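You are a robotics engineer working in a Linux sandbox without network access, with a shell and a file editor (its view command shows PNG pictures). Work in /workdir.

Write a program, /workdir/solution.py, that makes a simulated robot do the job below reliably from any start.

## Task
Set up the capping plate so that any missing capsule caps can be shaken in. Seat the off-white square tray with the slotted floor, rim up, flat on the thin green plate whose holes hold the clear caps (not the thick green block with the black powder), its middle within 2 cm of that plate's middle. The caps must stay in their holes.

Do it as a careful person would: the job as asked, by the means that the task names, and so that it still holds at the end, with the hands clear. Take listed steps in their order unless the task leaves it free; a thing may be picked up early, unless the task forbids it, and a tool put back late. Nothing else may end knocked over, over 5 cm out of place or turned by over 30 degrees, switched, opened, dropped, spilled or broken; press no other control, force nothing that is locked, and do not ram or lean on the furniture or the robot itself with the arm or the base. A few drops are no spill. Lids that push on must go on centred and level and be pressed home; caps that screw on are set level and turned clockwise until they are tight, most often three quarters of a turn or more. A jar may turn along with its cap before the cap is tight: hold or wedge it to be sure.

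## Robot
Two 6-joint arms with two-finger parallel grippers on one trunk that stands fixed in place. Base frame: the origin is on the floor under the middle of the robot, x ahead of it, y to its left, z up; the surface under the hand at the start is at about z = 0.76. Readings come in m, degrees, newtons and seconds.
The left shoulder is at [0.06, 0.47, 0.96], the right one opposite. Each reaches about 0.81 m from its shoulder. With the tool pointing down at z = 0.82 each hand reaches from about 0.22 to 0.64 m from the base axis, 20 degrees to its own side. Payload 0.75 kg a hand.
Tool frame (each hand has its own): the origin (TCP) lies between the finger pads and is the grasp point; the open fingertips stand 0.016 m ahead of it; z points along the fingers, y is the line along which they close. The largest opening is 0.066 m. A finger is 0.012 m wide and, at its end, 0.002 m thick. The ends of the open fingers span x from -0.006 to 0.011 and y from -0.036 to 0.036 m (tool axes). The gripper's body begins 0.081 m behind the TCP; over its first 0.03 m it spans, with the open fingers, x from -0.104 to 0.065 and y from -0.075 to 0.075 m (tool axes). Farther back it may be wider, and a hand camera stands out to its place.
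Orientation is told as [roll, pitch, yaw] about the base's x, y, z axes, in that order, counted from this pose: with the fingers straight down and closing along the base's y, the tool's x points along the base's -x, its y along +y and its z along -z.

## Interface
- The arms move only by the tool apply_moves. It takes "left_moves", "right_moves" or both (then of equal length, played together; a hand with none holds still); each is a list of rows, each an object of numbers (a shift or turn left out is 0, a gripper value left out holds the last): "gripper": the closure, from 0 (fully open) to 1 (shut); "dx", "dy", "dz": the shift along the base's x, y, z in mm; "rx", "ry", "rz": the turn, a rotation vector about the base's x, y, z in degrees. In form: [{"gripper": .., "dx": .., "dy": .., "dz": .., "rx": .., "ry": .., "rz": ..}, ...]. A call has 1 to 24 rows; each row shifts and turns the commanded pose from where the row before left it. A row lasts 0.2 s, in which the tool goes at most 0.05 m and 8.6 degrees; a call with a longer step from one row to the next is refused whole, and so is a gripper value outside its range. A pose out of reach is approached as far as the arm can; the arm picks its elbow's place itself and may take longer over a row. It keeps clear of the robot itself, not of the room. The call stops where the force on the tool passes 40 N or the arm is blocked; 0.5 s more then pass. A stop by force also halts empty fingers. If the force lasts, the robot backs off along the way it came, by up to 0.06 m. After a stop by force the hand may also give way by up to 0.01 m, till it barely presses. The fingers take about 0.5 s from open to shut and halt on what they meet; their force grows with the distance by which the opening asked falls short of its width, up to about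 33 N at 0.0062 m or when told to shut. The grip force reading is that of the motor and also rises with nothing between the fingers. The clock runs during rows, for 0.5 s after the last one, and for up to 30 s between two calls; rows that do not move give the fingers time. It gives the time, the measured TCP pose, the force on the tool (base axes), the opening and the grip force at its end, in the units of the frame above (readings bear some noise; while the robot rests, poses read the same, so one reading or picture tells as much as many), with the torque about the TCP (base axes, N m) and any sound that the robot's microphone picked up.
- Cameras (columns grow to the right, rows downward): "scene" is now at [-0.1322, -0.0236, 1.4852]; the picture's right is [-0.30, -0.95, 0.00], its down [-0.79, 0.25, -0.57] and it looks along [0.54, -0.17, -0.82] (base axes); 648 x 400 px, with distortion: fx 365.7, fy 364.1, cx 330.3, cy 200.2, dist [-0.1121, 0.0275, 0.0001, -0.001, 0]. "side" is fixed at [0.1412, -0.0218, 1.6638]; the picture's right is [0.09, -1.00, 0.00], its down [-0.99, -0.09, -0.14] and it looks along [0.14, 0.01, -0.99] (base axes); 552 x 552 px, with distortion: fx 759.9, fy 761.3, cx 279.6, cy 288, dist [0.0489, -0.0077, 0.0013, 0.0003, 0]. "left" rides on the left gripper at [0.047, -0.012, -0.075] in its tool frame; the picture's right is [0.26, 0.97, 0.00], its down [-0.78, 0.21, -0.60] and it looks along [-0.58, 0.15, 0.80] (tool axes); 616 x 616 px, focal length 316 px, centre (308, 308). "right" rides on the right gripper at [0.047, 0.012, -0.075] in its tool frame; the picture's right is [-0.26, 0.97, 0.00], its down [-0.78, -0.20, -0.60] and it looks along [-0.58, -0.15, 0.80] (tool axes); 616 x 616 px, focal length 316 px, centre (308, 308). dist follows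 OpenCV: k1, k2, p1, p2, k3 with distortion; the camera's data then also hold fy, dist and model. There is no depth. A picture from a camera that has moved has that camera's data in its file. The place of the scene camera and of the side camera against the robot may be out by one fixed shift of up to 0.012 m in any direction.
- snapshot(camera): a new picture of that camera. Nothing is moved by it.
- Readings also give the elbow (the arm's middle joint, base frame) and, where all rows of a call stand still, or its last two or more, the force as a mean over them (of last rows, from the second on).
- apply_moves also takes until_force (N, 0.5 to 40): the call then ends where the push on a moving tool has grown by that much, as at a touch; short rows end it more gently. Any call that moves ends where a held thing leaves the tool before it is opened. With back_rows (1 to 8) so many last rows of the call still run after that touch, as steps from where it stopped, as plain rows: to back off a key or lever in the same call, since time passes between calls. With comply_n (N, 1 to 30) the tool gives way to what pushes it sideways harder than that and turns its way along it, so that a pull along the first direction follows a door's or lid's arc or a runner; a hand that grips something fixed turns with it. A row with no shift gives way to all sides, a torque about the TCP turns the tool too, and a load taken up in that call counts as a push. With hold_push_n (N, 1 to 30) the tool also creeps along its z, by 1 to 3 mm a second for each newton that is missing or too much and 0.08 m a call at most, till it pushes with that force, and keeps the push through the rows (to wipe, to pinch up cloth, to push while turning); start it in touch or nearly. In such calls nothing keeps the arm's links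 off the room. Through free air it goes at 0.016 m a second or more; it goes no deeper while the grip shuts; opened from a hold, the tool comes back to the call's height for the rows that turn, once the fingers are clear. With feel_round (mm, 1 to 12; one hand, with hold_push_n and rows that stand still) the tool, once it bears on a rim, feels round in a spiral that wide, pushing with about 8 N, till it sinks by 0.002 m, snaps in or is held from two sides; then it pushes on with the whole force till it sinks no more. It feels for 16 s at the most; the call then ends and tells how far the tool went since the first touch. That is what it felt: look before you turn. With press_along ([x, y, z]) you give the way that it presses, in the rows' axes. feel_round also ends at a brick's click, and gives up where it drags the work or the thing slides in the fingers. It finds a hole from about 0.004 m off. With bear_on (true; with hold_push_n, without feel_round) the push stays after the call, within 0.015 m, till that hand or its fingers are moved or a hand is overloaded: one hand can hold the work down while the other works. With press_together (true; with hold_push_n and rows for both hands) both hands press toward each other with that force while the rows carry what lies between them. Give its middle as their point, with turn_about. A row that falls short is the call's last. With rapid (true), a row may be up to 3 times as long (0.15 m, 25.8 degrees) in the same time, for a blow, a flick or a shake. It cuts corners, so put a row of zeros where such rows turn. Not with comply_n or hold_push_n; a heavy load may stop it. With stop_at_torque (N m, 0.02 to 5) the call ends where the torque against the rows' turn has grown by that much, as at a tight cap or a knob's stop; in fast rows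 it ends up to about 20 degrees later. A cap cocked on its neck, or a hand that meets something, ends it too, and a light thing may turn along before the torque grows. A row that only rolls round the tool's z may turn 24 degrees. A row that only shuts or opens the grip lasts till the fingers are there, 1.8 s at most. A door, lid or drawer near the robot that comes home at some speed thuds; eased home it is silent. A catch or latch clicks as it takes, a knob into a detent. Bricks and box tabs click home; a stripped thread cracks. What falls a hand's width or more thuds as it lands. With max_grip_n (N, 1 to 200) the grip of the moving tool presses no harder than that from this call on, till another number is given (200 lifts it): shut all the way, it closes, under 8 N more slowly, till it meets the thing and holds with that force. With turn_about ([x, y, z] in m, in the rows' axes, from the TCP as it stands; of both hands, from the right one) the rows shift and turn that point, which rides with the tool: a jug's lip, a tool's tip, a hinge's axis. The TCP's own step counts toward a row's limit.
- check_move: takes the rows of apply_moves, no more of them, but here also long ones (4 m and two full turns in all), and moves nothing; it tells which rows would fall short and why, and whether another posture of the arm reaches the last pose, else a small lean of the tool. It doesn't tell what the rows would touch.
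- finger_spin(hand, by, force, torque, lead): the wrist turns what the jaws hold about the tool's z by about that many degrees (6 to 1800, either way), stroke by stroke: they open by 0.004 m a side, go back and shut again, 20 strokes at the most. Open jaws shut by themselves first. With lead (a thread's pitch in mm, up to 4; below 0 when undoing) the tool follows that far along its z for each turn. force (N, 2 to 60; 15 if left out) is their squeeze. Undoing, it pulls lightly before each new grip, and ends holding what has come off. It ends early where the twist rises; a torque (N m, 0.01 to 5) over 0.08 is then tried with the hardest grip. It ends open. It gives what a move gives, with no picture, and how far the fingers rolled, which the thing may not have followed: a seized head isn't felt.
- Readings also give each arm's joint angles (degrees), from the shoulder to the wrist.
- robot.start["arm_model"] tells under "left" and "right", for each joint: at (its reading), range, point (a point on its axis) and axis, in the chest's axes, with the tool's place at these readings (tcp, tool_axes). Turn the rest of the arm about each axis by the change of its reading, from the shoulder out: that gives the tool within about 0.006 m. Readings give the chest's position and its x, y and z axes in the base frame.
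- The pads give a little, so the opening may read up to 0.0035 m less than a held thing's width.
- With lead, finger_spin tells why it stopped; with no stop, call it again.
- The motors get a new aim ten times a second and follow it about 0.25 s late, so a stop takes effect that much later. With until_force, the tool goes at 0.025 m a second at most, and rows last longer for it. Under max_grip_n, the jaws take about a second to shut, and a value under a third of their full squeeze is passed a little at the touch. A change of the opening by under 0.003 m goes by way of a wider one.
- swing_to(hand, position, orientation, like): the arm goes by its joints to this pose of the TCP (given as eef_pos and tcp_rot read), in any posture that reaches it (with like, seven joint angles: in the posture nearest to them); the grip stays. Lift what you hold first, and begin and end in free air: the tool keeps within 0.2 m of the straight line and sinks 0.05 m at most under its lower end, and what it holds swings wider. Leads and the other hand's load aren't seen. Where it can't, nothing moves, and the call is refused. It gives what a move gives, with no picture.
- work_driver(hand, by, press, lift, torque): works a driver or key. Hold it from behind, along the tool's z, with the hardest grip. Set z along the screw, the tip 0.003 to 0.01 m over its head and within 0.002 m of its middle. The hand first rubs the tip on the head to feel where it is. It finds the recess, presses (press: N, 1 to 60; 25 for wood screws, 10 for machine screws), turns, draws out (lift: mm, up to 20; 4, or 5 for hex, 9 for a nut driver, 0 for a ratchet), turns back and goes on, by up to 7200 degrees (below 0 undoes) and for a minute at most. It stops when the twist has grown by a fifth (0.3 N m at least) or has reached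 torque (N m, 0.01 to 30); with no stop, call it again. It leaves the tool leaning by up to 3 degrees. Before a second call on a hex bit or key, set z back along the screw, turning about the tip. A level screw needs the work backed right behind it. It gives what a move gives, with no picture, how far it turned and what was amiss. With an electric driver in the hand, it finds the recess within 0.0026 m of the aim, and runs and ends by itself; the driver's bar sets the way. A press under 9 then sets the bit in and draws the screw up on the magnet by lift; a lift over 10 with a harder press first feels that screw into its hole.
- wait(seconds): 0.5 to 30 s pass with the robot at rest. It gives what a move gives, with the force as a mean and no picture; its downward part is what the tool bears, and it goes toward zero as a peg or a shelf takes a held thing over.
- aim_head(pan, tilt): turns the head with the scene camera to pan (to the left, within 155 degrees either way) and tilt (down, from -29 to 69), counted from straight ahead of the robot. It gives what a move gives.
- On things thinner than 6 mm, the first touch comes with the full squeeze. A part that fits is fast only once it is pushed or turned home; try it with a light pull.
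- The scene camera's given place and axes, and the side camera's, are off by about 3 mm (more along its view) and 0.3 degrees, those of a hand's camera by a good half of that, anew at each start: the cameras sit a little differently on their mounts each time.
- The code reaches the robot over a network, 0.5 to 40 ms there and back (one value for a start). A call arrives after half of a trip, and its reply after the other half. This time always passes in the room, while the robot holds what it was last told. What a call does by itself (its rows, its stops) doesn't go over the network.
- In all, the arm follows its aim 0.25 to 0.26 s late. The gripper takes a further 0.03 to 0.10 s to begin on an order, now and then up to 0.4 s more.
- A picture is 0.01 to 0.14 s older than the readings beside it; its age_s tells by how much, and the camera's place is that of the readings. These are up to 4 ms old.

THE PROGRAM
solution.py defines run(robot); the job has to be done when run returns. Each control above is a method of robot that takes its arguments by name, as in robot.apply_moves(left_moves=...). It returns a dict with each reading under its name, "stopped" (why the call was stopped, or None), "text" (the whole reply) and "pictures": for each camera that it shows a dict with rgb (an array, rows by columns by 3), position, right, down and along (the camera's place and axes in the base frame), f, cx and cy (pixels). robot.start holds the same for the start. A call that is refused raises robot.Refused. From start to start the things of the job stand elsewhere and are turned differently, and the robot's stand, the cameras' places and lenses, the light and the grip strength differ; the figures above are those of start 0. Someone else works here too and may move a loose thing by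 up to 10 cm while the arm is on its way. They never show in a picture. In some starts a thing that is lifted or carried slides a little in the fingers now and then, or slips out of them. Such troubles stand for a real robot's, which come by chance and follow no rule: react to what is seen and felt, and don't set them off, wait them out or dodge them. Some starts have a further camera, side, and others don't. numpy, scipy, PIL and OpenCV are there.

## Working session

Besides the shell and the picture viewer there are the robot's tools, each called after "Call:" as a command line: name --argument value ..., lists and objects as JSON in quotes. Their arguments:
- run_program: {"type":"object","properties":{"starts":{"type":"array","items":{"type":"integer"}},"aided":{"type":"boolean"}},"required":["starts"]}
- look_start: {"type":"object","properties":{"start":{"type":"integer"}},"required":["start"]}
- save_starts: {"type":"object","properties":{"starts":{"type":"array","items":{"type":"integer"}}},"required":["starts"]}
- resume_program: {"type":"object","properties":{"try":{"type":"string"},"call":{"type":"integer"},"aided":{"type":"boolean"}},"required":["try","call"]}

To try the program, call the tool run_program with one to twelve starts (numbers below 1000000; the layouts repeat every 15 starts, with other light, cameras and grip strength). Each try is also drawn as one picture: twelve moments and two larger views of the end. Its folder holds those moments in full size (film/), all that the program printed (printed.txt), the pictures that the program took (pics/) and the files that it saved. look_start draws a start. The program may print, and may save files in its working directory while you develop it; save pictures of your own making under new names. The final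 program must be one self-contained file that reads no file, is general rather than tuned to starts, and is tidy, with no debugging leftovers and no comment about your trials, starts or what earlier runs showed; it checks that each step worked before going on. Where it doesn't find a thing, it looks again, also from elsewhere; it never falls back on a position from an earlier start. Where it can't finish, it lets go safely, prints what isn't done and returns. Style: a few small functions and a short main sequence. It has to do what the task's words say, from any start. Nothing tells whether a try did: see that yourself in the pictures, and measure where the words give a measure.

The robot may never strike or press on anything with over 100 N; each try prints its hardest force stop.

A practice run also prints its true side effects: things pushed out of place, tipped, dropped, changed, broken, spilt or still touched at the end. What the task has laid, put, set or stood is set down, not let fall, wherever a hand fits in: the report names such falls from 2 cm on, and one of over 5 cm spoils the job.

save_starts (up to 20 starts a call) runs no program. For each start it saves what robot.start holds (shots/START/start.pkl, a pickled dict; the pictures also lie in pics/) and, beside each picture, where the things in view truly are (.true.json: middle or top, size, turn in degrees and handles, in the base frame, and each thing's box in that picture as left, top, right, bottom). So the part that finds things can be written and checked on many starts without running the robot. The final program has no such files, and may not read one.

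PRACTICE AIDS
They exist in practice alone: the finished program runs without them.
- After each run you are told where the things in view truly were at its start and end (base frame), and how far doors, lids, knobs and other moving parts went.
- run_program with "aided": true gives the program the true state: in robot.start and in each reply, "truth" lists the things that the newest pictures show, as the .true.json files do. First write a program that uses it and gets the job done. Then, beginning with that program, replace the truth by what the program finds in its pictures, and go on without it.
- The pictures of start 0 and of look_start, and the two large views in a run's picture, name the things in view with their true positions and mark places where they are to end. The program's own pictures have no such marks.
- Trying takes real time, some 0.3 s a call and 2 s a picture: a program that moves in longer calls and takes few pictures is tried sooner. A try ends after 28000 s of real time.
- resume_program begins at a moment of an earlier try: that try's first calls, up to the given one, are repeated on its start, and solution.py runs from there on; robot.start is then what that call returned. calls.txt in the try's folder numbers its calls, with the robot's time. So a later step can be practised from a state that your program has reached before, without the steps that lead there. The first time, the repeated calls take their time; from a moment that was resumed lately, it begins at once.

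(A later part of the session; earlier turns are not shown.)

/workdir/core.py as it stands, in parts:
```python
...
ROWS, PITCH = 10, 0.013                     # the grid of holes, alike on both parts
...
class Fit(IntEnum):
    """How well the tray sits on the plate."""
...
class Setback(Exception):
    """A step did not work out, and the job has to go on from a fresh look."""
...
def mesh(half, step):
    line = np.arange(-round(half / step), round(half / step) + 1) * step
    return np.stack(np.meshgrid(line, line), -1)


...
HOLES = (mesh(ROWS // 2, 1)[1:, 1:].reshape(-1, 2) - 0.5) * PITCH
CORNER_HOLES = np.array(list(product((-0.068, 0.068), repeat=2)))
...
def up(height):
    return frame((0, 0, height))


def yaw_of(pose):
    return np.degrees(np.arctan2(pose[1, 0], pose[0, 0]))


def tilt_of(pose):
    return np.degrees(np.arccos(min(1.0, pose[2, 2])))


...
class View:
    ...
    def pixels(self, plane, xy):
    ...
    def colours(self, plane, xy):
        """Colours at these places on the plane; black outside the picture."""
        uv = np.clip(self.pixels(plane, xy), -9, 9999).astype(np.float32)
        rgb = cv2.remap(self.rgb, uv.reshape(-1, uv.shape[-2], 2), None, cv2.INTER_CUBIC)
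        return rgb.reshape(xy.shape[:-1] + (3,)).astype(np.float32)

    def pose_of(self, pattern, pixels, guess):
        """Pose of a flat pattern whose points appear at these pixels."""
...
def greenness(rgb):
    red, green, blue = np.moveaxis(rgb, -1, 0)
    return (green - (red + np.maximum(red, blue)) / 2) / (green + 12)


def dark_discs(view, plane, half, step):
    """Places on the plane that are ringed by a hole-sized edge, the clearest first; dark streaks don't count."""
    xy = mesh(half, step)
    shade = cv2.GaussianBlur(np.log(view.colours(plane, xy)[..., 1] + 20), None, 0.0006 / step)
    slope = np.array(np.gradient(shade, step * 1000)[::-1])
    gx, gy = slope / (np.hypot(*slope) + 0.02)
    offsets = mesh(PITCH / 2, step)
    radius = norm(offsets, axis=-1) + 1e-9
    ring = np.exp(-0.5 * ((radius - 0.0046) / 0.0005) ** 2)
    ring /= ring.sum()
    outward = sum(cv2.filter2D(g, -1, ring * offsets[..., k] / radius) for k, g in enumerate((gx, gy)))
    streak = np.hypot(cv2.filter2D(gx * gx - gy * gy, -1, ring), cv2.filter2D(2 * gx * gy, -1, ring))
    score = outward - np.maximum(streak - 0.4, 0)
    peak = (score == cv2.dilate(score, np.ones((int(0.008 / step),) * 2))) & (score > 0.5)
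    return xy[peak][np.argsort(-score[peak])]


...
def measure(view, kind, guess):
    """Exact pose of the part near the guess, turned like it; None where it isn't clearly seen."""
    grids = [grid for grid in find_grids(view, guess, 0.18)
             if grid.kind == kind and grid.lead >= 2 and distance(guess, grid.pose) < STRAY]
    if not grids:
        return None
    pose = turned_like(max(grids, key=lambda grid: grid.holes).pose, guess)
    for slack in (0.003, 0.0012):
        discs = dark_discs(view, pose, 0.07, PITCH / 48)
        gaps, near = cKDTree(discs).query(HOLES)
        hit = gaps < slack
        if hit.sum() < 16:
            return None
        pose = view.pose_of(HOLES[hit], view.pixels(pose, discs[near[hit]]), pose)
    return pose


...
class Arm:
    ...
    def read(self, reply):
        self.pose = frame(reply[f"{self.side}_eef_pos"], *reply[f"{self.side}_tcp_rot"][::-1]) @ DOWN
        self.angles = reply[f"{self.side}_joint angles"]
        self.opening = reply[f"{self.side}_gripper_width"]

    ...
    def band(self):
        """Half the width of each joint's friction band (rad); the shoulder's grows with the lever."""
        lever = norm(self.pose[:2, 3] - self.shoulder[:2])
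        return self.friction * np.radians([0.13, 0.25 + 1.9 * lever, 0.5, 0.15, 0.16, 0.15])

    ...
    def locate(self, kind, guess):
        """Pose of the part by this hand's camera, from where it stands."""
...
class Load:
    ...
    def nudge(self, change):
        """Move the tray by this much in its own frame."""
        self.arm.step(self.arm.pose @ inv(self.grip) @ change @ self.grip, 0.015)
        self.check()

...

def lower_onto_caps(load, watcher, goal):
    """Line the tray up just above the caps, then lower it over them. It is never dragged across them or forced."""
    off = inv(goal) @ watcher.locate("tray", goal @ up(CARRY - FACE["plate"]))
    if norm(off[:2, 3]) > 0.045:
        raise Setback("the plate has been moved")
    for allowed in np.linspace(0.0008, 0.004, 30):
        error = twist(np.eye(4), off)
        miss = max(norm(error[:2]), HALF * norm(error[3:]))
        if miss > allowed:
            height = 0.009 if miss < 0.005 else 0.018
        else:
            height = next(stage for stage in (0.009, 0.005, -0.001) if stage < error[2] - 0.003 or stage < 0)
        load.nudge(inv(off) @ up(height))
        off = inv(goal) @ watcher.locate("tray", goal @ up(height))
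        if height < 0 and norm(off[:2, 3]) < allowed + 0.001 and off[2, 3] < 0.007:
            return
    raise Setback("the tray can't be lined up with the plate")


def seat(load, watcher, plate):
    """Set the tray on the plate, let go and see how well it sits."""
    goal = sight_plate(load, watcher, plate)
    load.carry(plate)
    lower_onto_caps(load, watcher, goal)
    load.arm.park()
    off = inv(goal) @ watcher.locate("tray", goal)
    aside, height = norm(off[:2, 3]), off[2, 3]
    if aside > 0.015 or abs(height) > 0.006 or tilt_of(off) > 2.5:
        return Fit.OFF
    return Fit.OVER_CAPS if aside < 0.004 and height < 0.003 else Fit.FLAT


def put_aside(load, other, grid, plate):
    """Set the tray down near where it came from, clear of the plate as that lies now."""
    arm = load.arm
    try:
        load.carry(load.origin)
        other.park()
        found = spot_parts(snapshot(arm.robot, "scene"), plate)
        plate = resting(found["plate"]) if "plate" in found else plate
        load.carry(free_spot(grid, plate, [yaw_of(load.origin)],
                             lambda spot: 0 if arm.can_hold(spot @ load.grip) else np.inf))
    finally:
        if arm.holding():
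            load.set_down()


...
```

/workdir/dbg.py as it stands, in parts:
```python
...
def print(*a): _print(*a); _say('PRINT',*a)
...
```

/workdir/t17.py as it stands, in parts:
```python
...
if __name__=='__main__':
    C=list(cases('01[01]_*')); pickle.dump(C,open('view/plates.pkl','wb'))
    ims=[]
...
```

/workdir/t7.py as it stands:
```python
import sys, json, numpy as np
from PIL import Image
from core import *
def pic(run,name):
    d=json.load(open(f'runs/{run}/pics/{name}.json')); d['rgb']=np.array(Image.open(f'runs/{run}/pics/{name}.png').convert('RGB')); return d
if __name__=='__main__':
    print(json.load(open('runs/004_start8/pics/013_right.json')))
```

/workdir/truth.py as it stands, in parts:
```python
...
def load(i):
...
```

View /workdir/view/t18.png

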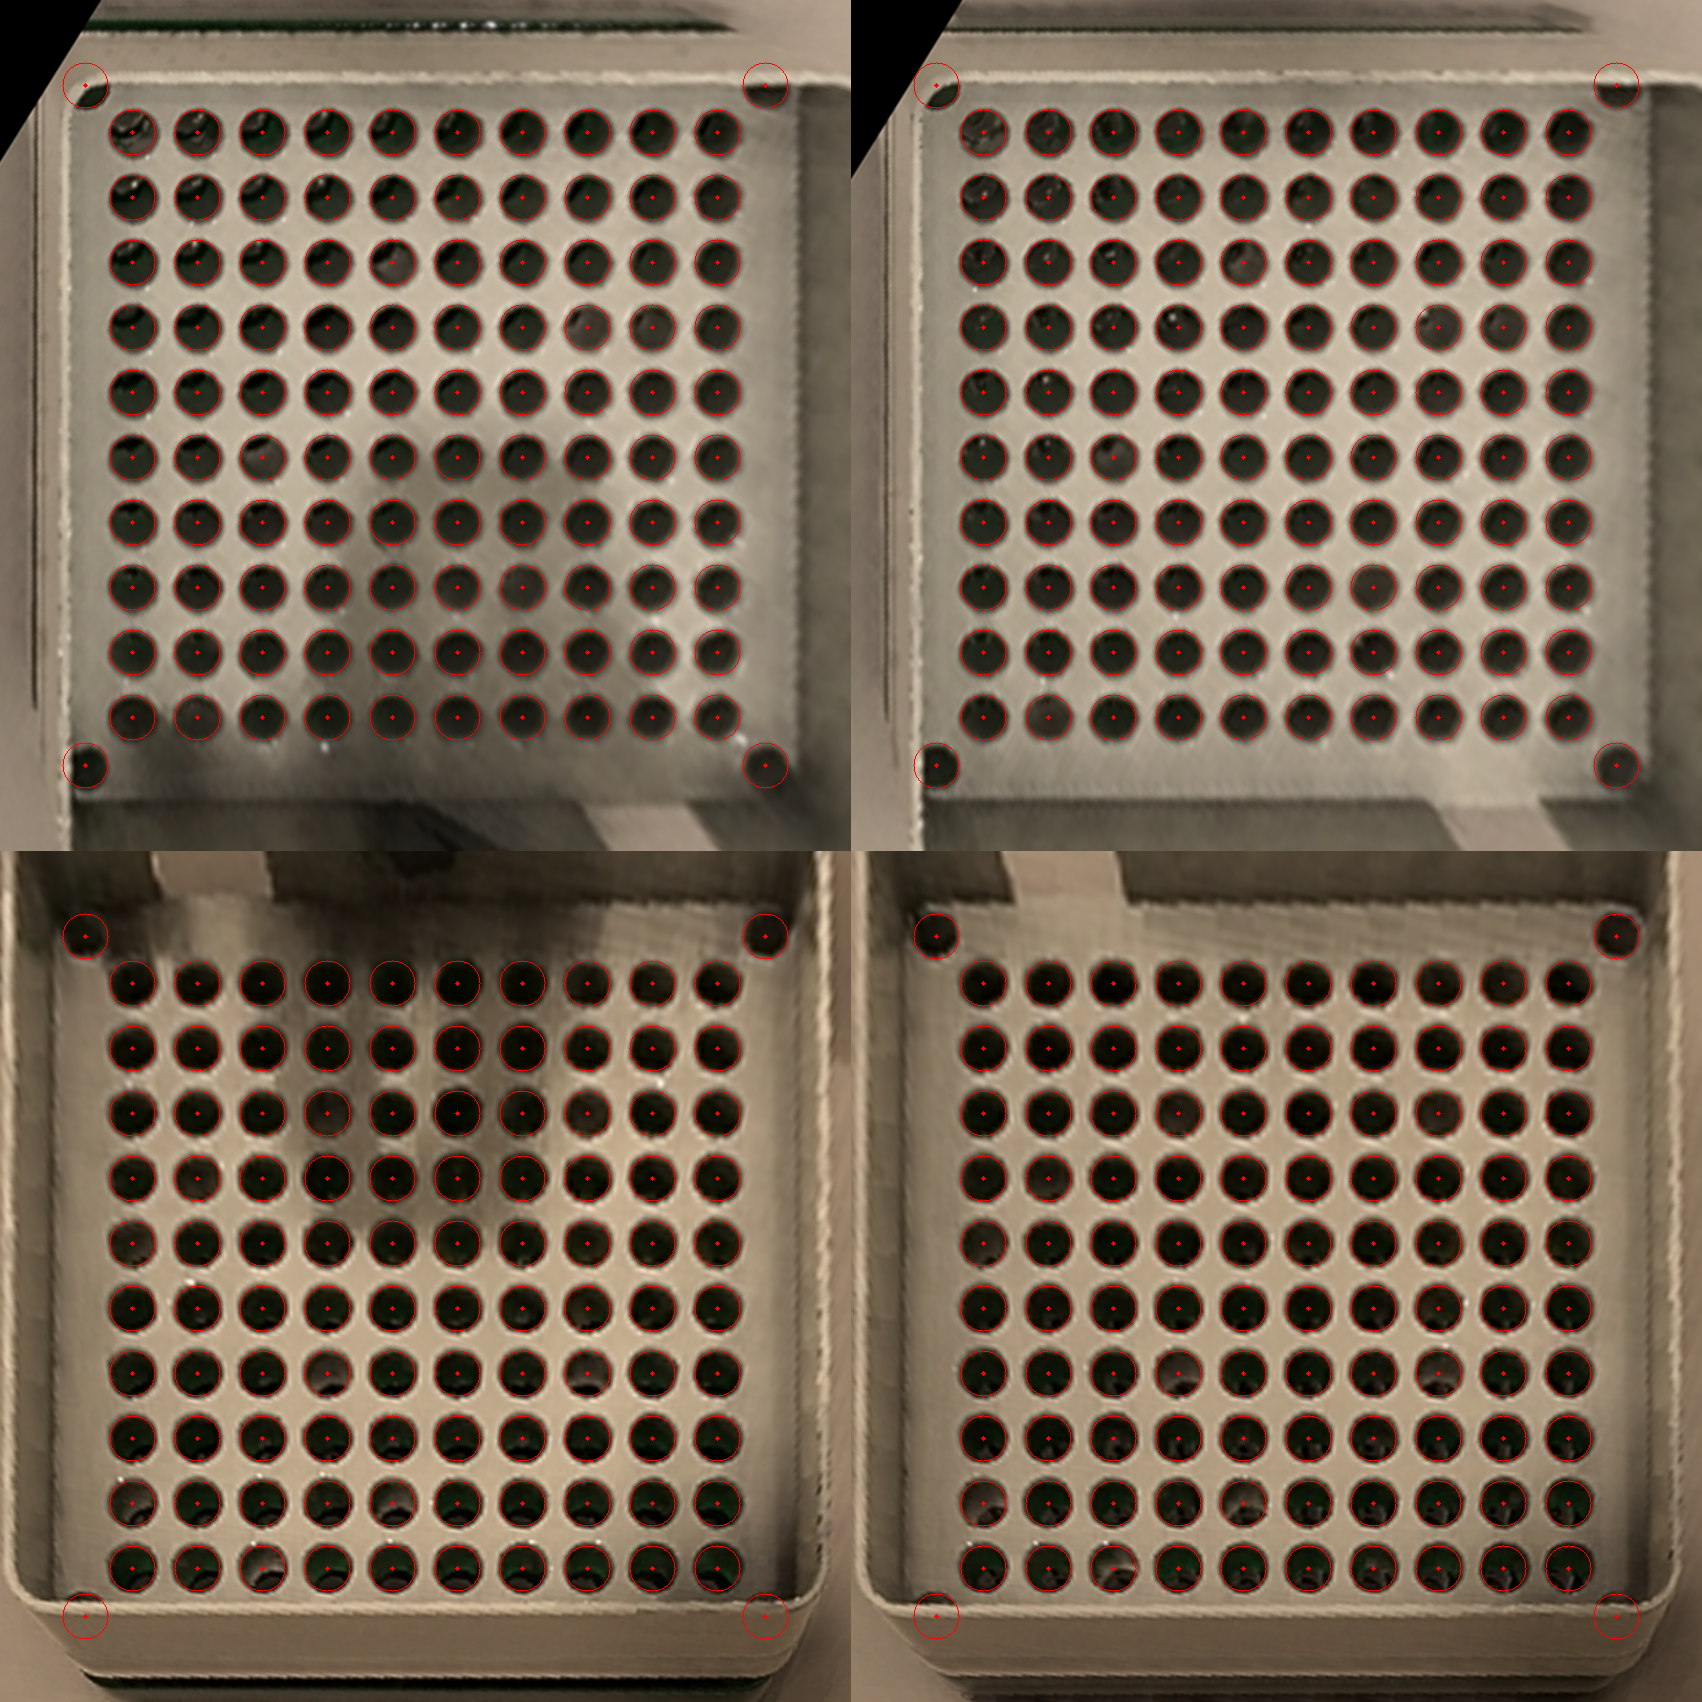

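```bash
cd /workdir; cat > t19.py <<'E'
from t17 import *
C=pickle.load(open('view/plates.pkl','rb'))
def discs2(view,plane,half,step,chan,facing=None,r0=0.0046):
    xy=mesh(half,step); rgb=view.colours(plane,xy)
    img=np.log(rgb[...,1]+20) if chan=='g' else (greenness(rgb)*2 if chan=='n' else (rgb[...,1]-(rgb[...,0]+rgb[...,2])/2)/30)
    shade=cv2.GaussianBlur(img,None,0.0006/step)
    slope=np.array(np.gradient(shade,step*1000)[::-1]); gx,gy=slope/(np.hypot(*slope)+0.02)
    off=mesh(PITCH/2,step); rad=norm(off,axis=-1)+1e-9; ring=np.exp(-0.5*((rad-r0)/0.0005)**2)
    if facing is not None:
        c=(inv(plane)@view.pose)[:2,3]; ring=ring*((off@c)/rad/norm(c)>facing)
    ring/=ring.sum()
    score=sum(cv2.filter2D(g,-1,ring*off[...,k]/rad) for k,g in enumerate((gx,gy)))
    peak=(score==cv2.dilate(score,np.ones((int(0.008/step),)*2)))&(score>0.5)
    return xy[peak]
def refit(v,pose,chan,facing,wc,r0=0.0046):
    pat=np.r_[HOLES,np.repeat(CORNER_HOLES,wc,0)]
    for slack in (0.002,0.0015):
        d=discs2(v,pose,0.076,PITCH/48,chan,facing,r0); gaps,near=cKDTree(d).query(pat); hit=gaps<slack
        pose=v.pose_of(pat[hit],v.pixels(pose,d[near[hit]]),pose)
    return pose,hit[100:].sum()//max(wc,1)
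for name,args in dict(g=('g',None,0),n=('n',None,0),x=('x',None,0),g_half=('g',-0.2,0),n_half=('n',-0.2,0),x_half=('x',-0.2,0),x_c=('x',None,30),x_c200=('x',None,200),x_half_c=('x',-0.2,10)).items():
    B=[];N=[];T=[]
    for run,n,v,p,true in C:
        q,k=refit(v,p,*args); B.append((q[:3,3]-true[:3,3])*1000); N.append(int(k))
        B[-1][1]*=1 if 'left' in n else -1
    B=np.array(B); print(name,'mean',B.mean(0),'sd',B.std(0),'z',B[:,2],N)
E
python3 t19.py
```

```text
g mean [-0.6  1.   1.5] sd [0.3 0.4 0.9] z [ 2.1  0.8 -0.5  1.9  1.8  2.   2.4  1.   2.7  1. ] [0, 0, 0, 0, 0, 0, 0, 0, 0, 0]
n mean [-0.2 -0.1  1.3] sd [0.5 0.6 0.4] z [1.5 1.9 1.6 1.2 1.4 0.9 1.  1.3 0.7 1.6] [0, 0, 0, 0, 0, 0, 0, 0, 0, 0]
x mean [-0.2 -0.3  0.8] sd [0.5 0.5 0.3] z [1.1 1.3 0.8 0.9 0.8 0.3 0.8 0.3 0.6 0.7] [0, 0, 0, 0, 0, 0, 0, 0, 0, 0]
g_half mean [ 0.1 -0.2  0.5] sd [0.7 0.8 1.5] z [ 1.2 -0.3 -1.2 -2.   0.8  2.1  2.3  0.3  2.4 -0.7] [0, 0, 0, 0, 0, 0, 0, 0, 0, 0]
n_half mean [-0.2 -0.2  0.9] sd [0.5 0.6 0.5] z [1.2 1.  0.8 0.6 0.9 0.4 0.3 0.2 1.2 1.8] [0, 0, 0, 0, 0, 0, 0, 0, 0, 0]
x_half mean [-0.1 -0.3  0.6] sd [0.4 0.5 0.4] z [ 0.9  1.   0.5  0.7  0.8  0.1  0.4 -0.3  1.   1.2] [0, 0, 0, 0, 0, 0, 0, 0, 0, 0]
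x_c mean [-0.2 -0.3  0.4] sd [0.5 0.5 0.5] z [ 1.2  0.9 -0.3  0.9  1.  -0.4  0.4 -0.2  0.2  0.1] [2, 3, 3, 0, 2, 3, 3, 3, 3, 3]
x_c200 mean [-0.2 -0.3  0.2] sd [0.5 0.5 0.7] z [ 1.4  0.3 -0.7  0.9  1.2 -0.8  0.1 -0.5 -0.2 -0.2] [2, 3, 3, 0, 2, 3, 3, 3, 3, 3]
x_half_c mean [-0.1 -0.4  0.5] sd [0.4 0.4 0.4] z [ 1.   0.8 -0.   0.7  0.9 -0.1  0.7 -0.1  0.6  0.5] [2, 3, 3, 0, 2, 3, 3, 3, 3, 3]
```

```bash
cd /workdir; cat > p5.py <<'E'
s=open('core.py').read()
def rep(a,b):
    global s
    assert s.count(a)==1,(s.count(a),a)
    s=s.replace(a,b)
def between(a,b,new):
    global s
    i=s.index(a); j=s.index(b,i) if b else len(s)
    s=s[:i]+new+s[j:]
rep('''def dark_discs(view, plane, half, step):''','''def brightness(rgb):
    return np.log(rgb[..., 1] + 20)


def green_excess(rgb):
    """Shows the plate's holes where they are, though the clear caps stand out of them."""
    return (rgb[..., 1] - (rgb[..., 0] + rgb[..., 2]) / 2) / 30


def dark_discs(view, plane, half, step, shading=brightness):''')
rep("cv2.GaussianBlur(np.log(view.colours(plane, xy)[..., 1] + 20), None, 0.0006 / step)","cv2.GaussianBlur(shading(view.colours(plane, xy)), None, 0.0006 / step)")
rep("discs = dark_discs(view, pose, 0.07, PITCH / 48)",'discs = dark_discs(view, pose, 0.07, PITCH / 48, green_excess if kind == "plate" else brightness)')
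rep("[0.13, 0.25 + 1.9 * lever, 0.5, 0.15, 0.16, 0.15]","[0.13, 0.28 + 2.05 * lever, 0.42, 0.11, 0.17, 0.16]")
between("    for allowed in np.linspace(0.0008","def seat(load",'''    for allowed in np.linspace(0.001, 0.0035, 40):
        if misfit(off) > allowed or tilt_of(off) > 1.2 or off[2, 3] > 0.011:
            height = 0.008 if misfit(off) < 0.005 else 0.018
        else:
            height = -0.002
        load.nudge(inv(off) @ up(height))
        off = inv(goal) @ watcher.locate("tray", goal @ up(height))
        if height < 0 and misfit(off) < allowed + 0.0004 and off[2, 3] < 0.005:
            return
    raise Setback("the tray can't be lined up with the plate")


''')
rep('''def lower_onto_caps(''','''def misfit(off):
    """How far the tray's holes are from the caps, given its pose as seen from its goal."""
    return np.hypot(norm(off[:2, 3]), 0.05 * np.radians(yaw_of(off)))


def lower_onto_caps(''')
between("    aside, height = norm(off[:2, 3]), off[2, 3]","def put_aside(",'''    if misfit(off) > 0.015 or abs(off[2, 3]) > 0.006 or tilt_of(off) > 2.5:
        return Fit.OFF
    return Fit.OVER_CAPS if misfit(off) < 0.004 and off[2, 3] < 0.002 else Fit.FLAT


''')
open('core.py','w').write(s)
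E
python3 p5.py; python3 t17.py | cut -c1-60; cat core.py dbg.py > solution.py; python3 -c "import solution"; rm -f log.txt
```

```text
010_start15 129_left bias [-0.2 -0.5  0.9] los [-50.1 159.8 
010_start18 026_right bias [-0.4 -0.2  1.2] los [ -85.  -160
010_start19 030_right bias [-0.9 -0.2  0.8] los [ -81.  -160
010_start26 061_left bias [ 0.2 -1.   0.8] los [-80.6 154.9 
011_start17 060_left bias [-0.2 -0.3  0.7] los [-70.1 183.6 
011_start20 064_left bias [ 0.3 -0.   0.3] los [-58.5 167.8 
011_start21 036_left bias [ 0.2 -0.2  0.8] los [-55.2 173.6 
011_start22 069_left bias [-0.7 -0.1  0.2] los [-101.8  180.
011_start24 066_left bias [-0.3 -1.3  0.6] los [-62.4 204.9 
011_start25 035_left bias [0.2 0.4 0.7] los [-100.7  236.6  
```

Call:
run_program --starts '[20,21,27,28,29,31]' --aided true

```text
start 20: the program ran to its end; ended at 101 s after 76 calls; force stops 0; side effects: none; picture: runs/012_start20/film.png
truly, at the start (base frame, m): capsule shaker tray middle [0.389, 0.121, 0.774], turned 68.0 degrees; capping plate face top [0.418, -0.145, 0.772], turned 48.0 degrees; capsule cap middle [0.37, -0.111, 0.77], turned -160.0 degrees; capsule cap middle [0.379, -0.101, 0.77], turned -66.0 degrees; capsule cap middle [0.388, -0.11, 0.77], turned 126.0 degrees; capsule cap middle [0.413, -0.063, 0.77], turned 86.0 degrees; capsule cap middle [0.398, -0.119, 0.77], turned 130.0 degrees; capsule cap middle [0.397, -0.1, 0.77], turned -59.0 degrees; capsule cap middle [0.404, -0.072, 0.77], turned -142.0 degrees; capsule cap middle [0.407, -0.109, 0.77], turned 63.0 degrees; capsule cap middle [0.416, -0.118, 0.77], turned 71.0 degrees; capsule cap middle [0.406, -0.091, 0.77], turned -11.0 degrees; capping plate middle [0.418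, -0.145, 0.766], turned 48.0 degrees; capsule cap middle [0.434, -0.098, 0.77], turned -26.0 degrees; capsule cap middle [0.454, -0.134, 0.77], turned 176.0 degrees; middle plate middle [0.677, 0.086, 0.764], turned -91.0 degrees
truly, at the end (base frame, m): capsule shaker tray middle [0.418, -0.145, 0.786], turned 48.0 degrees; capping plate face top [0.418, -0.145, 0.772], turned 48.0 degrees; capping plate middle [0.418, -0.145, 0.766], turned 48.0 degrees; capsule cap middle [0.387, -0.091, 0.77], turned 172.0 degrees; capsule cap middle [0.405, -0.072, 0.77], turned -141.0 degrees; capsule cap middle [0.413, -0.062, 0.77], turned 86.0 degrees; sprung hole plate middle [0.71, 0.35, 0.793], slid to -0.0 (shut 0.0, open 0.014); powder guard frame middle [0.71, 0.35, 0.802], turned -90.0 degrees; kitchen scale tare button middle [0.65, -0.519, 0.779], slid to -0.0 (shut 0.0, open 0.002); body plate middle [0.71, 0.35, 0.784], turned -90.0 degrees
truly, parts that move: sprung hole plate slides from 0 (shut) to 14 (open) mm: -0 at the start, -0 to -0 on the way, -0 at the end; kitchen scale tare button slides from 0 (shut) to 2 (open) mm: -0 at the start, -0 to -0 on the way, -0 at the end
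Looking again: the tray has slipped out of the fingers
STOP 18 stopped in row 2 (left hand): the held thing left the tool; the commanded pose is now the measured o
Looking again: the left hand was stopped: stopped in row 2 (left hand): the held thing left the tool; the commanded pose is now the measured one
[72 93.3] seat (2, 'OFF [-0.7  0.9 -0.9] y0.2 t0.4') | T [0.418, -0.145, 0.786] t0 rel [0. 0. 0.] y0 P[0.418, -0.145] c9
The tray is seated on the capping plate.

start 21: the program ran to its end; ended at 86 s after 65 calls; force stops 0; side effects: none; picture: runs/012_start21/film.png
truly, at the start (base frame, m): capsule shaker tray middle [0.372, 0.09, 0.774], turned 5.0 degrees; capping plate face top [0.372, -0.149, 0.772], turned 112.0 degrees; capsule cap middle [0.378, -0.182, 0.77], turned 37.0 degrees; capsule cap middle [0.366, -0.186, 0.77], turned 165.0 degrees; capsule cap middle [0.373, -0.17, 0.77], turned -30.0 degrees; capsule cap middle [0.39, -0.177, 0.77], turned -22.0 degrees; capsule cap middle [0.371, -0.199, 0.77], turned -116.0 degrees; capsule cap middle [0.385, -0.165, 0.77], turned -161.0 degrees; capsule cap middle [0.395, -0.189, 0.77], turned 143.0 degrees; capsule cap middle [0.354, -0.191, 0.77], turned -72.0 degrees; capsule cap middle [0.368, -0.157, 0.77], turned 70.0 degrees; capsule cap middle [0.356, -0.162, 0.77], turned 79.0 degrees; capsule cap middle [0.359, -0.203, 0.77], turned 52.0 degrees; capsule cap middle [0.381, -0.153, 0.77], turned -43.0 degrees; capsule cap middle [0.4, -0.201, 0.77], turned -17.0 degrees; capsule cap middle [0.407, -0.184, 0.77], turned 51.0 degrees
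truly, at the end (base frame, m): capsule shaker tray middle [0.372, -0.149, 0.786], turned 21.0 degrees; capping plate face top [0.372, -0.149, 0.772], turned 112.0 degrees; capsule cap middle [0.352, -0.22, 0.77], turned -4.0 degrees; capsule cap middle [0.33, -0.201, 0.77], turned -149.0 degrees; capsule cap middle [0.359, -0.203, 0.77], turned 52.0 degrees; capsule cap middle [0.325, -0.189, 0.77], turned 166.0 degrees; capsule cap middle [0.4, -0.201, 0.77], turned -17.0 degrees; capsule cap middle [0.412, -0.196, 0.77], turned 152.0 degrees; capsule cap middle [0.407, -0.184, 0.77], turned 50.0 degrees; capsule cap middle [0.323, -0.148, 0.77], turned 5.0 degrees; capsule cap middle [0.381, -0.153, 0.77], turned -43.0 degrees; capping plate middle [0.372, -0.149, 0.766], turned 112.0 degrees; capsule cap middle [0.443, -0.169, 0.77], turned 58.0 degrees; capsule cap middle [0.407, -0.114, 0.77], turned -132.0 degrees; capsule cap middle [0.373, -0.099, 0.77], turned 178.0 degrees; capsule cap middle [0.38, -0.083, 0.77], turned -95.0 degrees
Looking again: the tray has been moved
[61 78.7] seat (2, 'OFF [ 0.3 -0.2 -1. ] y-0.5 t0.1') | T [0.372, -0.149, 0.786] t0 rel [0. 0. 0.] y-1 P[0.372, -0.149] c8
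The tray is seated on the capping plate.

start 27: the program ran to its end; ended at 84 s after 58 calls; force stops 0; side effects: none; picture: runs/012_start27/film.png
truly, at the start (base frame, m): capsule shaker tray middle [0.34, 0.107, 0.774], turned -6.0 degrees; capping plate face top [0.422, -0.156, 0.772], turned -135.0 degrees; capsule cap middle [0.339, -0.156, 0.77], turned 112.0 degrees; capsule cap middle [0.358, -0.138, 0.77], turned -97.0 degrees; capsule cap middle [0.358, -0.174, 0.77], turned 18.0 degrees; capsule cap middle [0.376, -0.137, 0.77], turned -19.0 degrees; capsule cap middle [0.385, -0.11, 0.77], turned -96.0 degrees; capsule cap middle [0.394, -0.101, 0.77], turned -173.0 degrees; capsule cap middle [0.404, -0.11, 0.77], turned -25.0 degrees; capsule cap middle [0.413, -0.119, 0.77], turned 80.0 degrees; capsule cap middle [0.404, -0.092, 0.77], turned -42.0 degrees; capsule cap middle [0.413, -0.101, 0.77], turned -43.0 degrees; capsule cap middle [0.413, -0.082, 0.77], turned 170.0 degrees; capsule cap middle [0.422, -0.092, 0.77], turned -157.0 degrees; capping plate middle [0.422, -0.156, 0.766], turned -135.0 degrees; capsule cap middle [0.431, -0.101, 0.77], turned -131.0 degrees
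truly, at the end (base frame, m): capsule shaker tray middle [0.422, -0.156, 0.786], turned 45.0 degrees; capping plate face top [0.422, -0.156, 0.772], turned -135.0 degrees; capsule cap middle [0.431, -0.229, 0.77], turned 35.0 degrees; capsule cap middle [0.367, -0.183, 0.77], turned -33.0 degrees; capsule cap middle [0.376, -0.174, 0.77], turned -70.0 degrees; capping plate middle [0.422, -0.156, 0.766], turned -135.0 degrees; sprung hole plate middle [0.66, 0.35, 0.793], slid to -0.0 (shut 0.0, open 0.014); powder guard frame middle [0.66, 0.35, 0.802], turned -90.0 degrees; kitchen scale tare button middle [0.6, -0.519, 0.779], slid to -0.0 (shut 0.0, open 0.002); body plate middle [0.66, 0.35, 0.784], turned -90.0 degrees
truly, parts that move: sprung hole plate slides from 0 (shut) to 14 (open) mm: -0 at the start, -0 to -0 on the way, -0 at the end; kitchen scale tare button slides from 0 (shut) to 2 (open) mm: -0 at the start, -0 to -0 on the way, -0 at the end
Looking again: the tray has been moved
[55 76.9] seat (2, 'OFF [-0.1 -0.1 -1. ] y-0.3 t0.2') | T [0.422, -0.156, 0.786] t0 rel [0. 0. 0.] y0 P[0.422, -0.156] c5
The tray is seated on the capping plate.

start 28: the program ran to its end; ended at 95 s after 68 calls; force stops 0; side effects: none; picture: runs/012_start28/film.png
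truly, at the start (base frame, m): capsule shaker tray middle [0.433, 0.13, 0.774], turned -106.0 degrees; capping plate face top [0.364, -0.205, 0.772], turned 7.0 degrees; capsule cap middle [0.415, -0.245, 0.77], turned -81.0 degrees; capsule cap middle [0.428, -0.243, 0.77], turned 85.0 degrees; capsule cap middle [0.389, -0.248, 0.77], turned 123.0 degrees; capsule cap middle [0.387, -0.235, 0.77], turned 68.0 degrees; capsule cap middle [0.411, -0.219, 0.77], turned 72.0 degrees; capsule cap middle [0.424, -0.217, 0.77], turned 109.0 degrees; capsule cap middle [0.374, -0.237, 0.77], turned 164.0 degrees; capsule cap middle [0.363, -0.251, 0.77], turned 107.0 degrees; capsule cap middle [0.386, -0.222, 0.77], turned -32.0 degrees; capsule cap middle [0.352, -0.266, 0.77], turned -31.0 degrees; capsule cap middle [0.362, -0.238, 0.77], turned 3.0 degrees; capsule cap middle [0.373, -0.224, 0.77], turned -101.0 degrees; capsule cap middle [0.41, -0.206, 0.77], turned -166.0 degrees; capsule cap middle [0.423, -0.204, 0.77], turned -24.0 degrees
truly, at the end (base frame, m): capsule shaker tray middle [0.364, -0.205, 0.786], turned -83.0 degrees; capping plate face top [0.364, -0.205, 0.772], turned 7.0 degrees; capsule cap middle [0.313, -0.27, 0.77], turned -72.0 degrees; capsule cap middle [0.324, -0.256, 0.77], turned -15.0 degrees; capsule cap middle [0.312, -0.257, 0.77], turned 134.0 degrees; capsule cap middle [0.323, -0.243, 0.77], turned 11.0 degrees; capsule cap middle [0.31, -0.244, 0.77], turned -111.0 degrees; capsule cap middle [0.321, -0.23, 0.77], turned -54.0 degrees; capsule cap middle [0.308, -0.232, 0.77], turned 47.0 degrees; capsule cap middle [0.32, -0.217, 0.77], turned 38.0 degrees; capsule cap middle [0.333, -0.215, 0.77], turned -127.0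 degrees; capsule cap middle [0.331, -0.202, 0.77], turned -68.0 degrees; capsule cap middle [0.344, -0.201, 0.77], turned -135.0 degrees; capping plate middle [0.364, -0.205, 0.766], turned 7.0 degrees; capsule cap middle [0.329, -0.19, 0.77], turned 60.0 degrees; capsule cap middle [0.354, -0.174, 0.77], turned -131.0 degrees
truly, parts that move: sprung hole plate slides from 0 (shut) to 14 (open) mm: -0 at the start, -0 to -0 on the way, -0 at the end
[64 87.5] seat (2, 'OFF [ 0.2  0.6 -1.3] y-0.1 t0.3') | T [0.364, -0.205, 0.786] t0 rel [0. 0. 0.] y0 P[0.364, -0.205] c5
The tray is seated on the capping plate.

start 29: the program ran to its end; ended at 101 s after 75 calls; force stops 0; side effects: none; picture: runs/012_start29/film.png
truly, at the start (base frame, m): capsule shaker tray middle [0.354, 0.186, 0.774], turned 172.0 degrees; capping plate face top [0.408, -0.137, 0.772], turned 100.0 degrees; capsule cap middle [0.347, -0.128, 0.77], turned -135.0 degrees; capsule cap middle [0.342, -0.102, 0.77], turned -90.0 degrees; capsule cap middle [0.357, -0.113, 0.77], turned 41.0 degrees; capsule cap middle [0.36, -0.126, 0.77], turned -7.0 degrees; capsule cap middle [0.355, -0.1, 0.77], turned -47.0 degrees; capsule cap middle [0.362, -0.139, 0.77], turned 178.0 degrees; capsule cap middle [0.34, -0.09, 0.77], turned 138.0 degrees; capsule cap middle [0.351, -0.154, 0.77], turned -108.0 degrees; capsule cap middle [0.37, -0.111, 0.77], turned 22.0 degrees; capsule cap middle [0.373, -0.123, 0.77], turned 115.0 degrees; capsule cap middle [0.353, -0.087, 0.77], turned 171.0 degrees; capsule cap middle [0.375, -0.136, 0.77], turned -178.0 degrees; capsule cap middle [0.366, -0.085, 0.77], turned 121.0 degrees; capsule cap middle [0.356, -0.179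, 0.77], turned -161.0 degrees
truly, at the end (base frame, m): capsule shaker tray middle [0.408, -0.137, 0.788], turned -170.0 degrees; capping plate face top [0.408, -0.137, 0.772], turned 100.0 degrees; capping plate middle [0.408, -0.137, 0.766], turned 100.0 degrees; kitchen scale tare button middle [0.65, -0.469, 0.779], slid to -0.0 (shut 0.0, open 0.002)
truly, parts that move: kitchen scale tare button slides from 0 (shut) to 2 (open) mm: -0 at the start, -0 to -0 on the way, -0 at the end
[72 93.9] seat (2, 'OFF [-0.   0.5  0.9] y0.5 t0.9') | T [0.408, -0.137, 0.788] t1 rel [0. 0. 2.] y0 P[0.408, -0.137] c12
The tray is seated on the capping plate.

start 31: the program ran to its end; ended at 97 s after 69 calls; force stops 0; side effects: none; picture: runs/012_start31/film.png
truly, at the start (base frame, m): capsule shaker tray middle [0.428, 0.128, 0.774], turned 32.0 degrees; capping plate face top [0.425, -0.174, 0.772], turned -72.0 degrees; capsule cap middle [0.437, -0.232, 0.77], turned -103.0 degrees; capsule cap middle [0.412, -0.24, 0.77], turned 81.0 degrees; capsule cap middle [0.449, -0.228, 0.77], turned -84.0 degrees; capsule cap middle [0.42, -0.223, 0.77], turned -7.0 degrees; capsule cap middle [0.433, -0.219, 0.77], turned 114.0 degrees; capsule cap middle [0.4, -0.244, 0.77], turned 6.0 degrees; capsule cap middle [0.445, -0.215, 0.77], turned 95.0 degrees; capsule cap middle [0.395, -0.231, 0.77], turned -160.0 degrees; capsule cap middle [0.416, -0.211, 0.77], turned 56.0 degrees; capsule cap middle [0.458, -0.211, 0.77], turned -146.0 degrees; capsule cap middle [0.429, -0.207, 0.77], turned 162.0 degrees; capsule cap middle [0.474, -0.22, 0.77], turned -52.0 degrees; capsule cap middle [0.404, -0.215, 0.77], turned -18.0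 degrees; capsule cap middle [0.441, -0.203, 0.77], turned 169.0 degrees
truly, at the end (base frame, m): capsule shaker tray middle [0.424, -0.173, 0.786], turned 18.0 degrees; capping plate face top [0.425, -0.174, 0.772], turned -72.0 degrees; capping plate middle [0.425, -0.174, 0.766], turned -72.0 degrees; capsule cap middle [0.417, -0.128, 0.77], turned -143.0 degrees; kitchen scale tare button middle [0.65, -0.469, 0.779], slid to -0.0 (shut 0.0, open 0.002); filled capsule body middle [0.704, 0.367, 0.785], turned 40.0 degrees
truly, parts that move: kitchen scale tare button slides from 0 (shut) to 2 (open) mm: -0 at the start, -0 to -0 on the way, -0 at the end
[65 89.6] seat (2, 'OFF [-0.3  0.9 -1.2] y0.1 t0.1') | T [0.424, -0.173, 0.786] t0 rel [-1.  1.  0.] y0 P[0.425, -0.174] c7
The tray is seated on the capping plate.
```

```bash
cd /workdir; cut -c1-185 runs/012_start20/log.txt | sed 's/\[(.tray., \([0-9]*\), \([0-9]*\))\]/(\1,\2)/' | sed -n '3,44p' | grep -v -E "TEXT|PRINT STOP"; echo; cut -c1-185 runs/011_start20/log.txt | sed -n '4,14p'; grep -h pick_up runs/01[012]*/log.txt | cut -c1-110
```

```text
[4 6.3] survey ('[392.6 120.5 781.3] y-112.4 t0.1', '[ 428.  -147.5  772. ] y-132.1 t0.0') | T [0.389, 0.121, 0.774] t0 rel [-29. 266. -12.] y20 P[0.418, -0.145] c0
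[6 11.8]     step left [402.3 206.7 877.5] err [ 0.5  3.5 -0.5] [-0.1  0.4  0. ] w0.0661 r0.449 j15
[7 11.8] tray(69,18) [390.6 115.7 771.2] y-20.3 t1.6 | T [0.389, 0.121, 0.774] t0 rel [-29. 266. -12.] y20 P[0.418, -0.145] c0
[8 13.6]     step left [415.1 186.1 831.4] err [-1.3 -1.7 -0.9] [0.1 0.4 0.2] w0.0661 r0.456 j17
[9 13.6] tray(55,9) [390.7 116.6 770.4] y-20.3 t1.6 | T [0.389, 0.121, 0.774] t0 rel [-29. 266. -12.] y20 P[0.418, -0.145] c0
[11 16.5]     step left [416.2 189.7 805.6] err [-0.4  1.8  2. ] [ 0.2  0.2 -0.3] w0.0282 r0.453 j16
[12 18.0]     step left [416.9 188.3 791.2] err [ 0.3  0.7 -0.4] [-0.1 -0.1  0.1] w0.0282 r0.452 j17
[13 19.1] pick_up ('left', 'lean', 0, 0.0019, array([-12.9,  -4.2,  -1.7]), array([-1.7, -0.2,  2.2])) | T [0.389, 0.121, 0.774] t0 rel [-29. 266. -12.] y20 P[0.418, -0.145] c0
[14 20.7]     step left [417.1 187.5 823.7] err [ 0.3 -1.2 -2.1] [0.2 0.2 0. ] w0.0019 r0.455 j17
[14 20.7] carry [400.9 122.4 770. ] y-22.4 t0.0 | T [0.39, 0.12, 0.806] t1 rel [-28. 265.  20.] y20 P[0.418, -0.145] c0
[15 22.4]     step left [396.7 175.1 826.2] err [ 1.  -1.6  1.9] [ 0.6 -0.7  0. ] w0.0019 r0.447 j33
[16 24.1]     step left [373.8 163.2 825.5] err [0.  0.9 0.5] [ 0.6 -0.4  0.1] w0.0019 r0.441 j49
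[17 25.9]     step left [353.8 144.1 828.7] err [ 1.7 -0.2  2.9] [ 0.2 -0.9  0.2] w0.0 r0.438 j65
PRINT Looking again: the tray has slipped out of the fingers
   STOP 18 stopped in row 2 (left hand): the held thing left the tool; the commanded pose is now the measured one
PRINT Looking again: the left hand was stopped: stopped in row 2 (left hand): the held thing left the tool; the commanded pose is now the measured one
[21 30.7]     step left [353.8 141.7 886.1] err [ 0.2 -2.1 -2.5] [0.2 0.1 0. ] w0.028 r0.451 j65
[22 33.5]     step left [ 335.5  316.8 1009.1] err [ 5.5 -3.2  9.1] [-0.8 -0.3 -0.1] w0.028 r0.391 j48
[24 34.5] survey ('[379.8  80.6 779.7] y-166.6 t0.3', '[ 428.  -147.5  772. ] y-132.1 t0.0') | T [0.375, 0.081, 0.774] t0 rel [-43. 226. -12.] y-34 P[0.418, -0.145] c0
[26 39.7]     step right [362.3  -3.  862.9] err [ 4.5 -0.7 -9.4] [-1.   0.7 -0.3] w0.0661 r0.541 j49
[27 40.9]     step right [358.5  -1.1 877.2] err [0.7 1.2 4.9] [ 0.7 -0.3  0.1] w0.0661 r0.541 j49
[28 40.9] tray(84,18) [375.9  76.4 767.4] y14.6 t1.3 | T [0.375, 0.081, 0.774] t0 rel [-43. 226. -12.] y-34 P[0.418, -0.145] c0
[29 42.7]     step right [384.1   0.  828.5] err [-2.2 -1.4 -2.1] [-0.5  0.1 -0.5] w0.0661 r0.555 j46
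[30 43.8]     step right [386.6   2.7 829. ] err [ 0.3  1.3 -1.6] [0.1 0.1 0.2] w0.0661 r0.555 j44
[31 43.8] tray(56,4) [376.7  76.8 767.7] y14.6 t0.9 | T [0.375, 0.081, 0.774] t0 rel [-43. 226. -12.] y-34 P[0.418, -0.145] c0
[33 46.8]     step right [390.3   1.7 804.3] err [-0.7 -1.2  1.1] [-0.3 -0.  -0.1] w0.028 r0.555 j45
[34 48.3]     step right [393.3   4.8 792. ] err [0.5 1.4 0.6] [ 0.3 -0.1 -0. ] w0.028 r0.556 j45
[35 49.5] pick_up ('right', 'lean', -10, 0.002, array([-8.2, -4.4, -2.5]), array([-0.3,  0.8,  1.2])) | T [0.375, 0.081, 0.774] t0 rel [-43. 226. -12.] y-34 P[0.418, -0.145] c0
[36 51.0]     step right [395.2   4.9 823.4] err [ 1.2  0.1 -4.5] [-0.5  0.2  0. ] w0.002 r0.559 j44
[36 51.0] carry [386.8  81.7 770. ] y13.4 t0.0 | T [0.376, 0.082, 0.805] t1 rel [-42. 227.  19.] y-34 P[0.418, -0.145] c0
[37 52.4]     step right [391.8 -30.6 829.3] err [-0.1  1.2  5.4] [ 0.1 -0.4  0.3] w0.002 r0.531 j50
[38 53.6]     step right [389.8 -33.8 819.6] err [-2.1 -2.  -4.3] [-0.5  0.2 -0.2] w0.002 r0.531 j50
[39 54.7]     step right [394.6 -29.2 826.6] err [2.7 2.6 2.7] [ 0.4 -0.1 -0.1] w0.002 r0.531 j50
[40 56.2]     step right [387.5 -65.9 829.1] err [-0.9  1.8  4.6] [-0.1 -0.   0.5] w0.002 r0.503 j55
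[41 57.3]     step right [388.1 -69.7 821.2] err [-0.3 -2.  -3.3] [-0.3 -0.1 -0.2] w0.002 r0.503 j56
[42 58.7]     step right [ 386.2 -101.9  828.9] err [1.3 0.8 3.9] [ 0.1 -0.5 -0. ] w0.002 r0.476 j61
[43 60.0]     step right [ 382.  -135.4  829. ] err [0.4 1.5 3.5] [ 0.1 -0.1  0.1] w0.002 r0.451 j65
[44 61.3]     step right [ 378.5 -168.7  829.2] err [0.2 1.5 3.2] [-0.2 -0.1 -0.1] w0.002 r0.427 j70
[45 62.7]     step right [ 374.9 -203.6  828.2] err [-0.5 -0.9  1.7] [-0.2 -0.5  0. ] w0.002 r0.405 j75
[46 64.0]     step right [ 372.4 -233.5  828.5] err [-0.3  0.9  1.6] [ 0.2 -0.2 -0.1] w0.002 r0.385 j79
[47 65.3]     step right [ 371.6 -265.3  828.2] err [1.1 0.1 0.8] [ 0.1 -0.2  0.1] w0.002 r0.367 j82

[6 13.2]     step left [403.2 203.7 879.9] err [1.4 0.5 1.9] [-0.3  0.5 -0.1] w0.0661 r0.449 j15
[7 13.2] tray[('tray', 71, 18)] [390.5 115.5 771.1] y-20.4 t1.7 | T [0.389, 0.121, 0.774] t0 rel [-29. 266. -12.] y20 P[0.418, -0.145] c0
[8 15.2]     step left [413.7 188.1 830.6] err [-2.8  0.5 -1.5] [ 0.   0.4 -0.1] w0.0661 r0.457 j16
[9 16.3]     step left [417.  187.6 831.5] err [ 0.5  0.  -0.6] [ 0.2 -0.2 -0. ] w0.0661 r0.457 j17
[10 16.3] tray[('tray', 51, 9)] [390.4 116.4 770.6] y-20.3 t1.8 | T [0.389, 0.121, 0.774] t0 rel [-29. 266. -12.] y20 P[0.418, -0.145] c0
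[12 19.6]     step left [413.8 188.9 803.9] err [-2.2  1.2  0.2] [ 0.3  0.3 -0.1] w0.0278 r0.451 j17
[13 21.0]     step left [414.3 188.6 790.2] err [-1.8  1.2 -1.6] [ 0.3  0.3 -0.1] w0.0278 r0.450 j17
[14 22.1]     step left [418.  185.6 792.1] err [ 1.9 -1.8  0.3] [-0.7 -0.4  0.4] w0.0278 r0.450 j17
[15 23.2]     step left [417.3 186.3 793.1] err [ 1.2 -1.1  1.3] [-0.1 -0.3 -0.4] w0.0278 r0.450 j17
[16 24.4]     step left [414.1 187.2 790.8] err [-2.  -0.2 -1. ] [ 0.2  0.3 -0.1] w0.0278 r0.450 j17
[17 25.5] pick_up ('left', 'lean', 0, 0.0021, array([-13.3,  -4.5,  -1.6]), array([-1.8, -0.5,  2.2])) | T [0.388, 0.119, 0.774] t0 rel [-30. 264. -12.] y20 P[0.418, -0.145] c0
[20 28.6] pick_up ('right', 'lean', -20, 0.0021, array([-2.2, -0.7, -2.9]), array([ 3.3,  0.8, -4.7])) | T [0.
[45 69.3] pick_up ('left', 'lean', 0, 0.0021, array([-1.3,  4.8, -4. ]), array([ 2.2,  0.3, -0.2])) | T [0.355
[62 94.9] pick_up ('left', 'lean', 0, 0.0022, array([-1.5,  4.8, -4.5]), array([ 2. ,  0.3, -0.1])) | T [0.361
[92 137.1] pick_up ('right', 'lean', 0, 0.0021, array([-1. ,  1. , -0.1]), array([ 1.8,  0.9, -5.6])) | T [0.3
[13 17.9] pick_up ('left', 'lean', 0, 0.0021, array([-0.6, -5.9, -5.2]), array([ 1.4, -2.4, -1.3])) | T [0.358
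[16 21.4] pick_up ('left', 'lean', 0, 0.0021, array([-4.6,  0.2, -1.3]), array([-1.7,  1.9,  2.9])) | T [0.381
[13 20.4] pick_up ('left', 'lean', 0, 0.0023, array([-3.6, -1.4, -1.6]), array([ 1.6, -1.6, -1.5])) | T [0.378
[36 52.4] pick_up ('right', 'lean', 0, 0.002, array([-6.7, -1.4,  1.1]), array([-0.1,  1.2,  0.2])) | T [0.335
[13 20.0] pick_up ('left', 'lean', 0, 0.0024, array([ 2. , -1.6, -5.5]), array([ 0. , -2.7, -0.6])) | T [0.471
[35 52.4] pick_up ('right', 'lean', -10, 0.002, array([-3.4,  5. , -1.3]), array([ 0.8, -1.7,  0.6])) | T [0.4
[17 25.5] pick_up ('left', 'lean', 0, 0.0021, array([-13.3,  -4.5,  -1.6]), array([-1.8, -0.5,  2.2])) | T [0.
[39 56.5] pick_up ('right', 'lean', -10, 0.002, array([-8.4, -5.2, -2.9]), array([-0.3,  0.9,  1.1])) | T [0.3
[15 21.2] pick_up ('right', 'lean', -10, 0.0023, array([-3.5,  6.9, -1.9]), array([-1.6, -3.9,  4.3])) | T [0.
[17 23.1] pick_up ('left', 'lean', 0, 0.0021, array([  6. , -11.2,  -1.5]), array([-1.7, -3.9,  1. ])) | T [0.
[41 57.7] pick_up ('right', 'lean', 0, 0.002, array([ 4.8,  2. , -3.9]), array([ 1. , -2.7, -0.1])) | T [0.323
[14 20.9] pick_up ('left', 'lean', 0, 0.0022, array([-2.8, -1.7, -1.5]), array([ 1.8,  0.6, -0.1])) | T [0.414
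[36 54.8] pick_up ('right', 'lean', 0, 0.0023, array([ -8.2, -10.7,  -3.4]), array([ 0.1,  2.8, -3.2])) | T [0
[15 21.7] pick_up ('right', 'lean', 0, 0.0025, array([-12.5,  -4.2,  -0.4]), array([-0.2,  1.1, -0.7])) | T [0
[13 19.1] pick_up ('left', 'lean', 0, 0.0019, array([-12.9,  -4.2,  -1.7]), array([-1.7, -0.2,  2.2])) | T [0.
[35 49.5] pick_up ('right', 'lean', -10, 0.002, array([-8.2, -4.4, -2.5]), array([-0.3,  0.8,  1.2])) | T [0.3
[29 39.0] pick_up ('right', 'lean', 0, 0.0023, array([-2.7,  4.9, -2.9]), array([-1.3, -3.3,  4.7])) | T [0.35
[27 38.9] pick_up ('right', 'lean', 0, 0.0019, array([-8.7,  5.6,  0.1]), array([2. , 1.4, 2.1])) | T [0.382, 
[13 18.7] pick_up ('left', 'lean', 0, 0.0024, array([-2.4, -5.5, -2. ]), array([ 1. , -3.5, -5.1])) | T [0.434
[35 49.3] pick_up ('right', 'lean', 0, 0.0021, array([-9.9, -0.1, -3.8]), array([ 1.8,  0.8, -0.5])) | T [0.41
[14 18.8] pick_up ('left', 'lean', 0, 0.002, array([-4.2,  7.2, -4.2]), array([ 2.7,  1.1, -3.5])) | T [0.354,
[40 53.4] pick_up ('right', 'lean', 0, 0.0019, array([-3.1, -2.7, -2.5]), array([-0.1,  1.4, -1.5])) | T [0.36
[13 18.7] pick_up ('left', 'lean', 0, 0.0021, array([-4.1,  9.3, -4.1]), array([ 4.1, -1.7, -2.3])) | T [0.425
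[36 50.2] pick_up ('right', 'lean', 0, 0.002, array([-0.6, 10.5, -4.1]), array([-1.5, -4.4,  0.5])) | T [0.408
```

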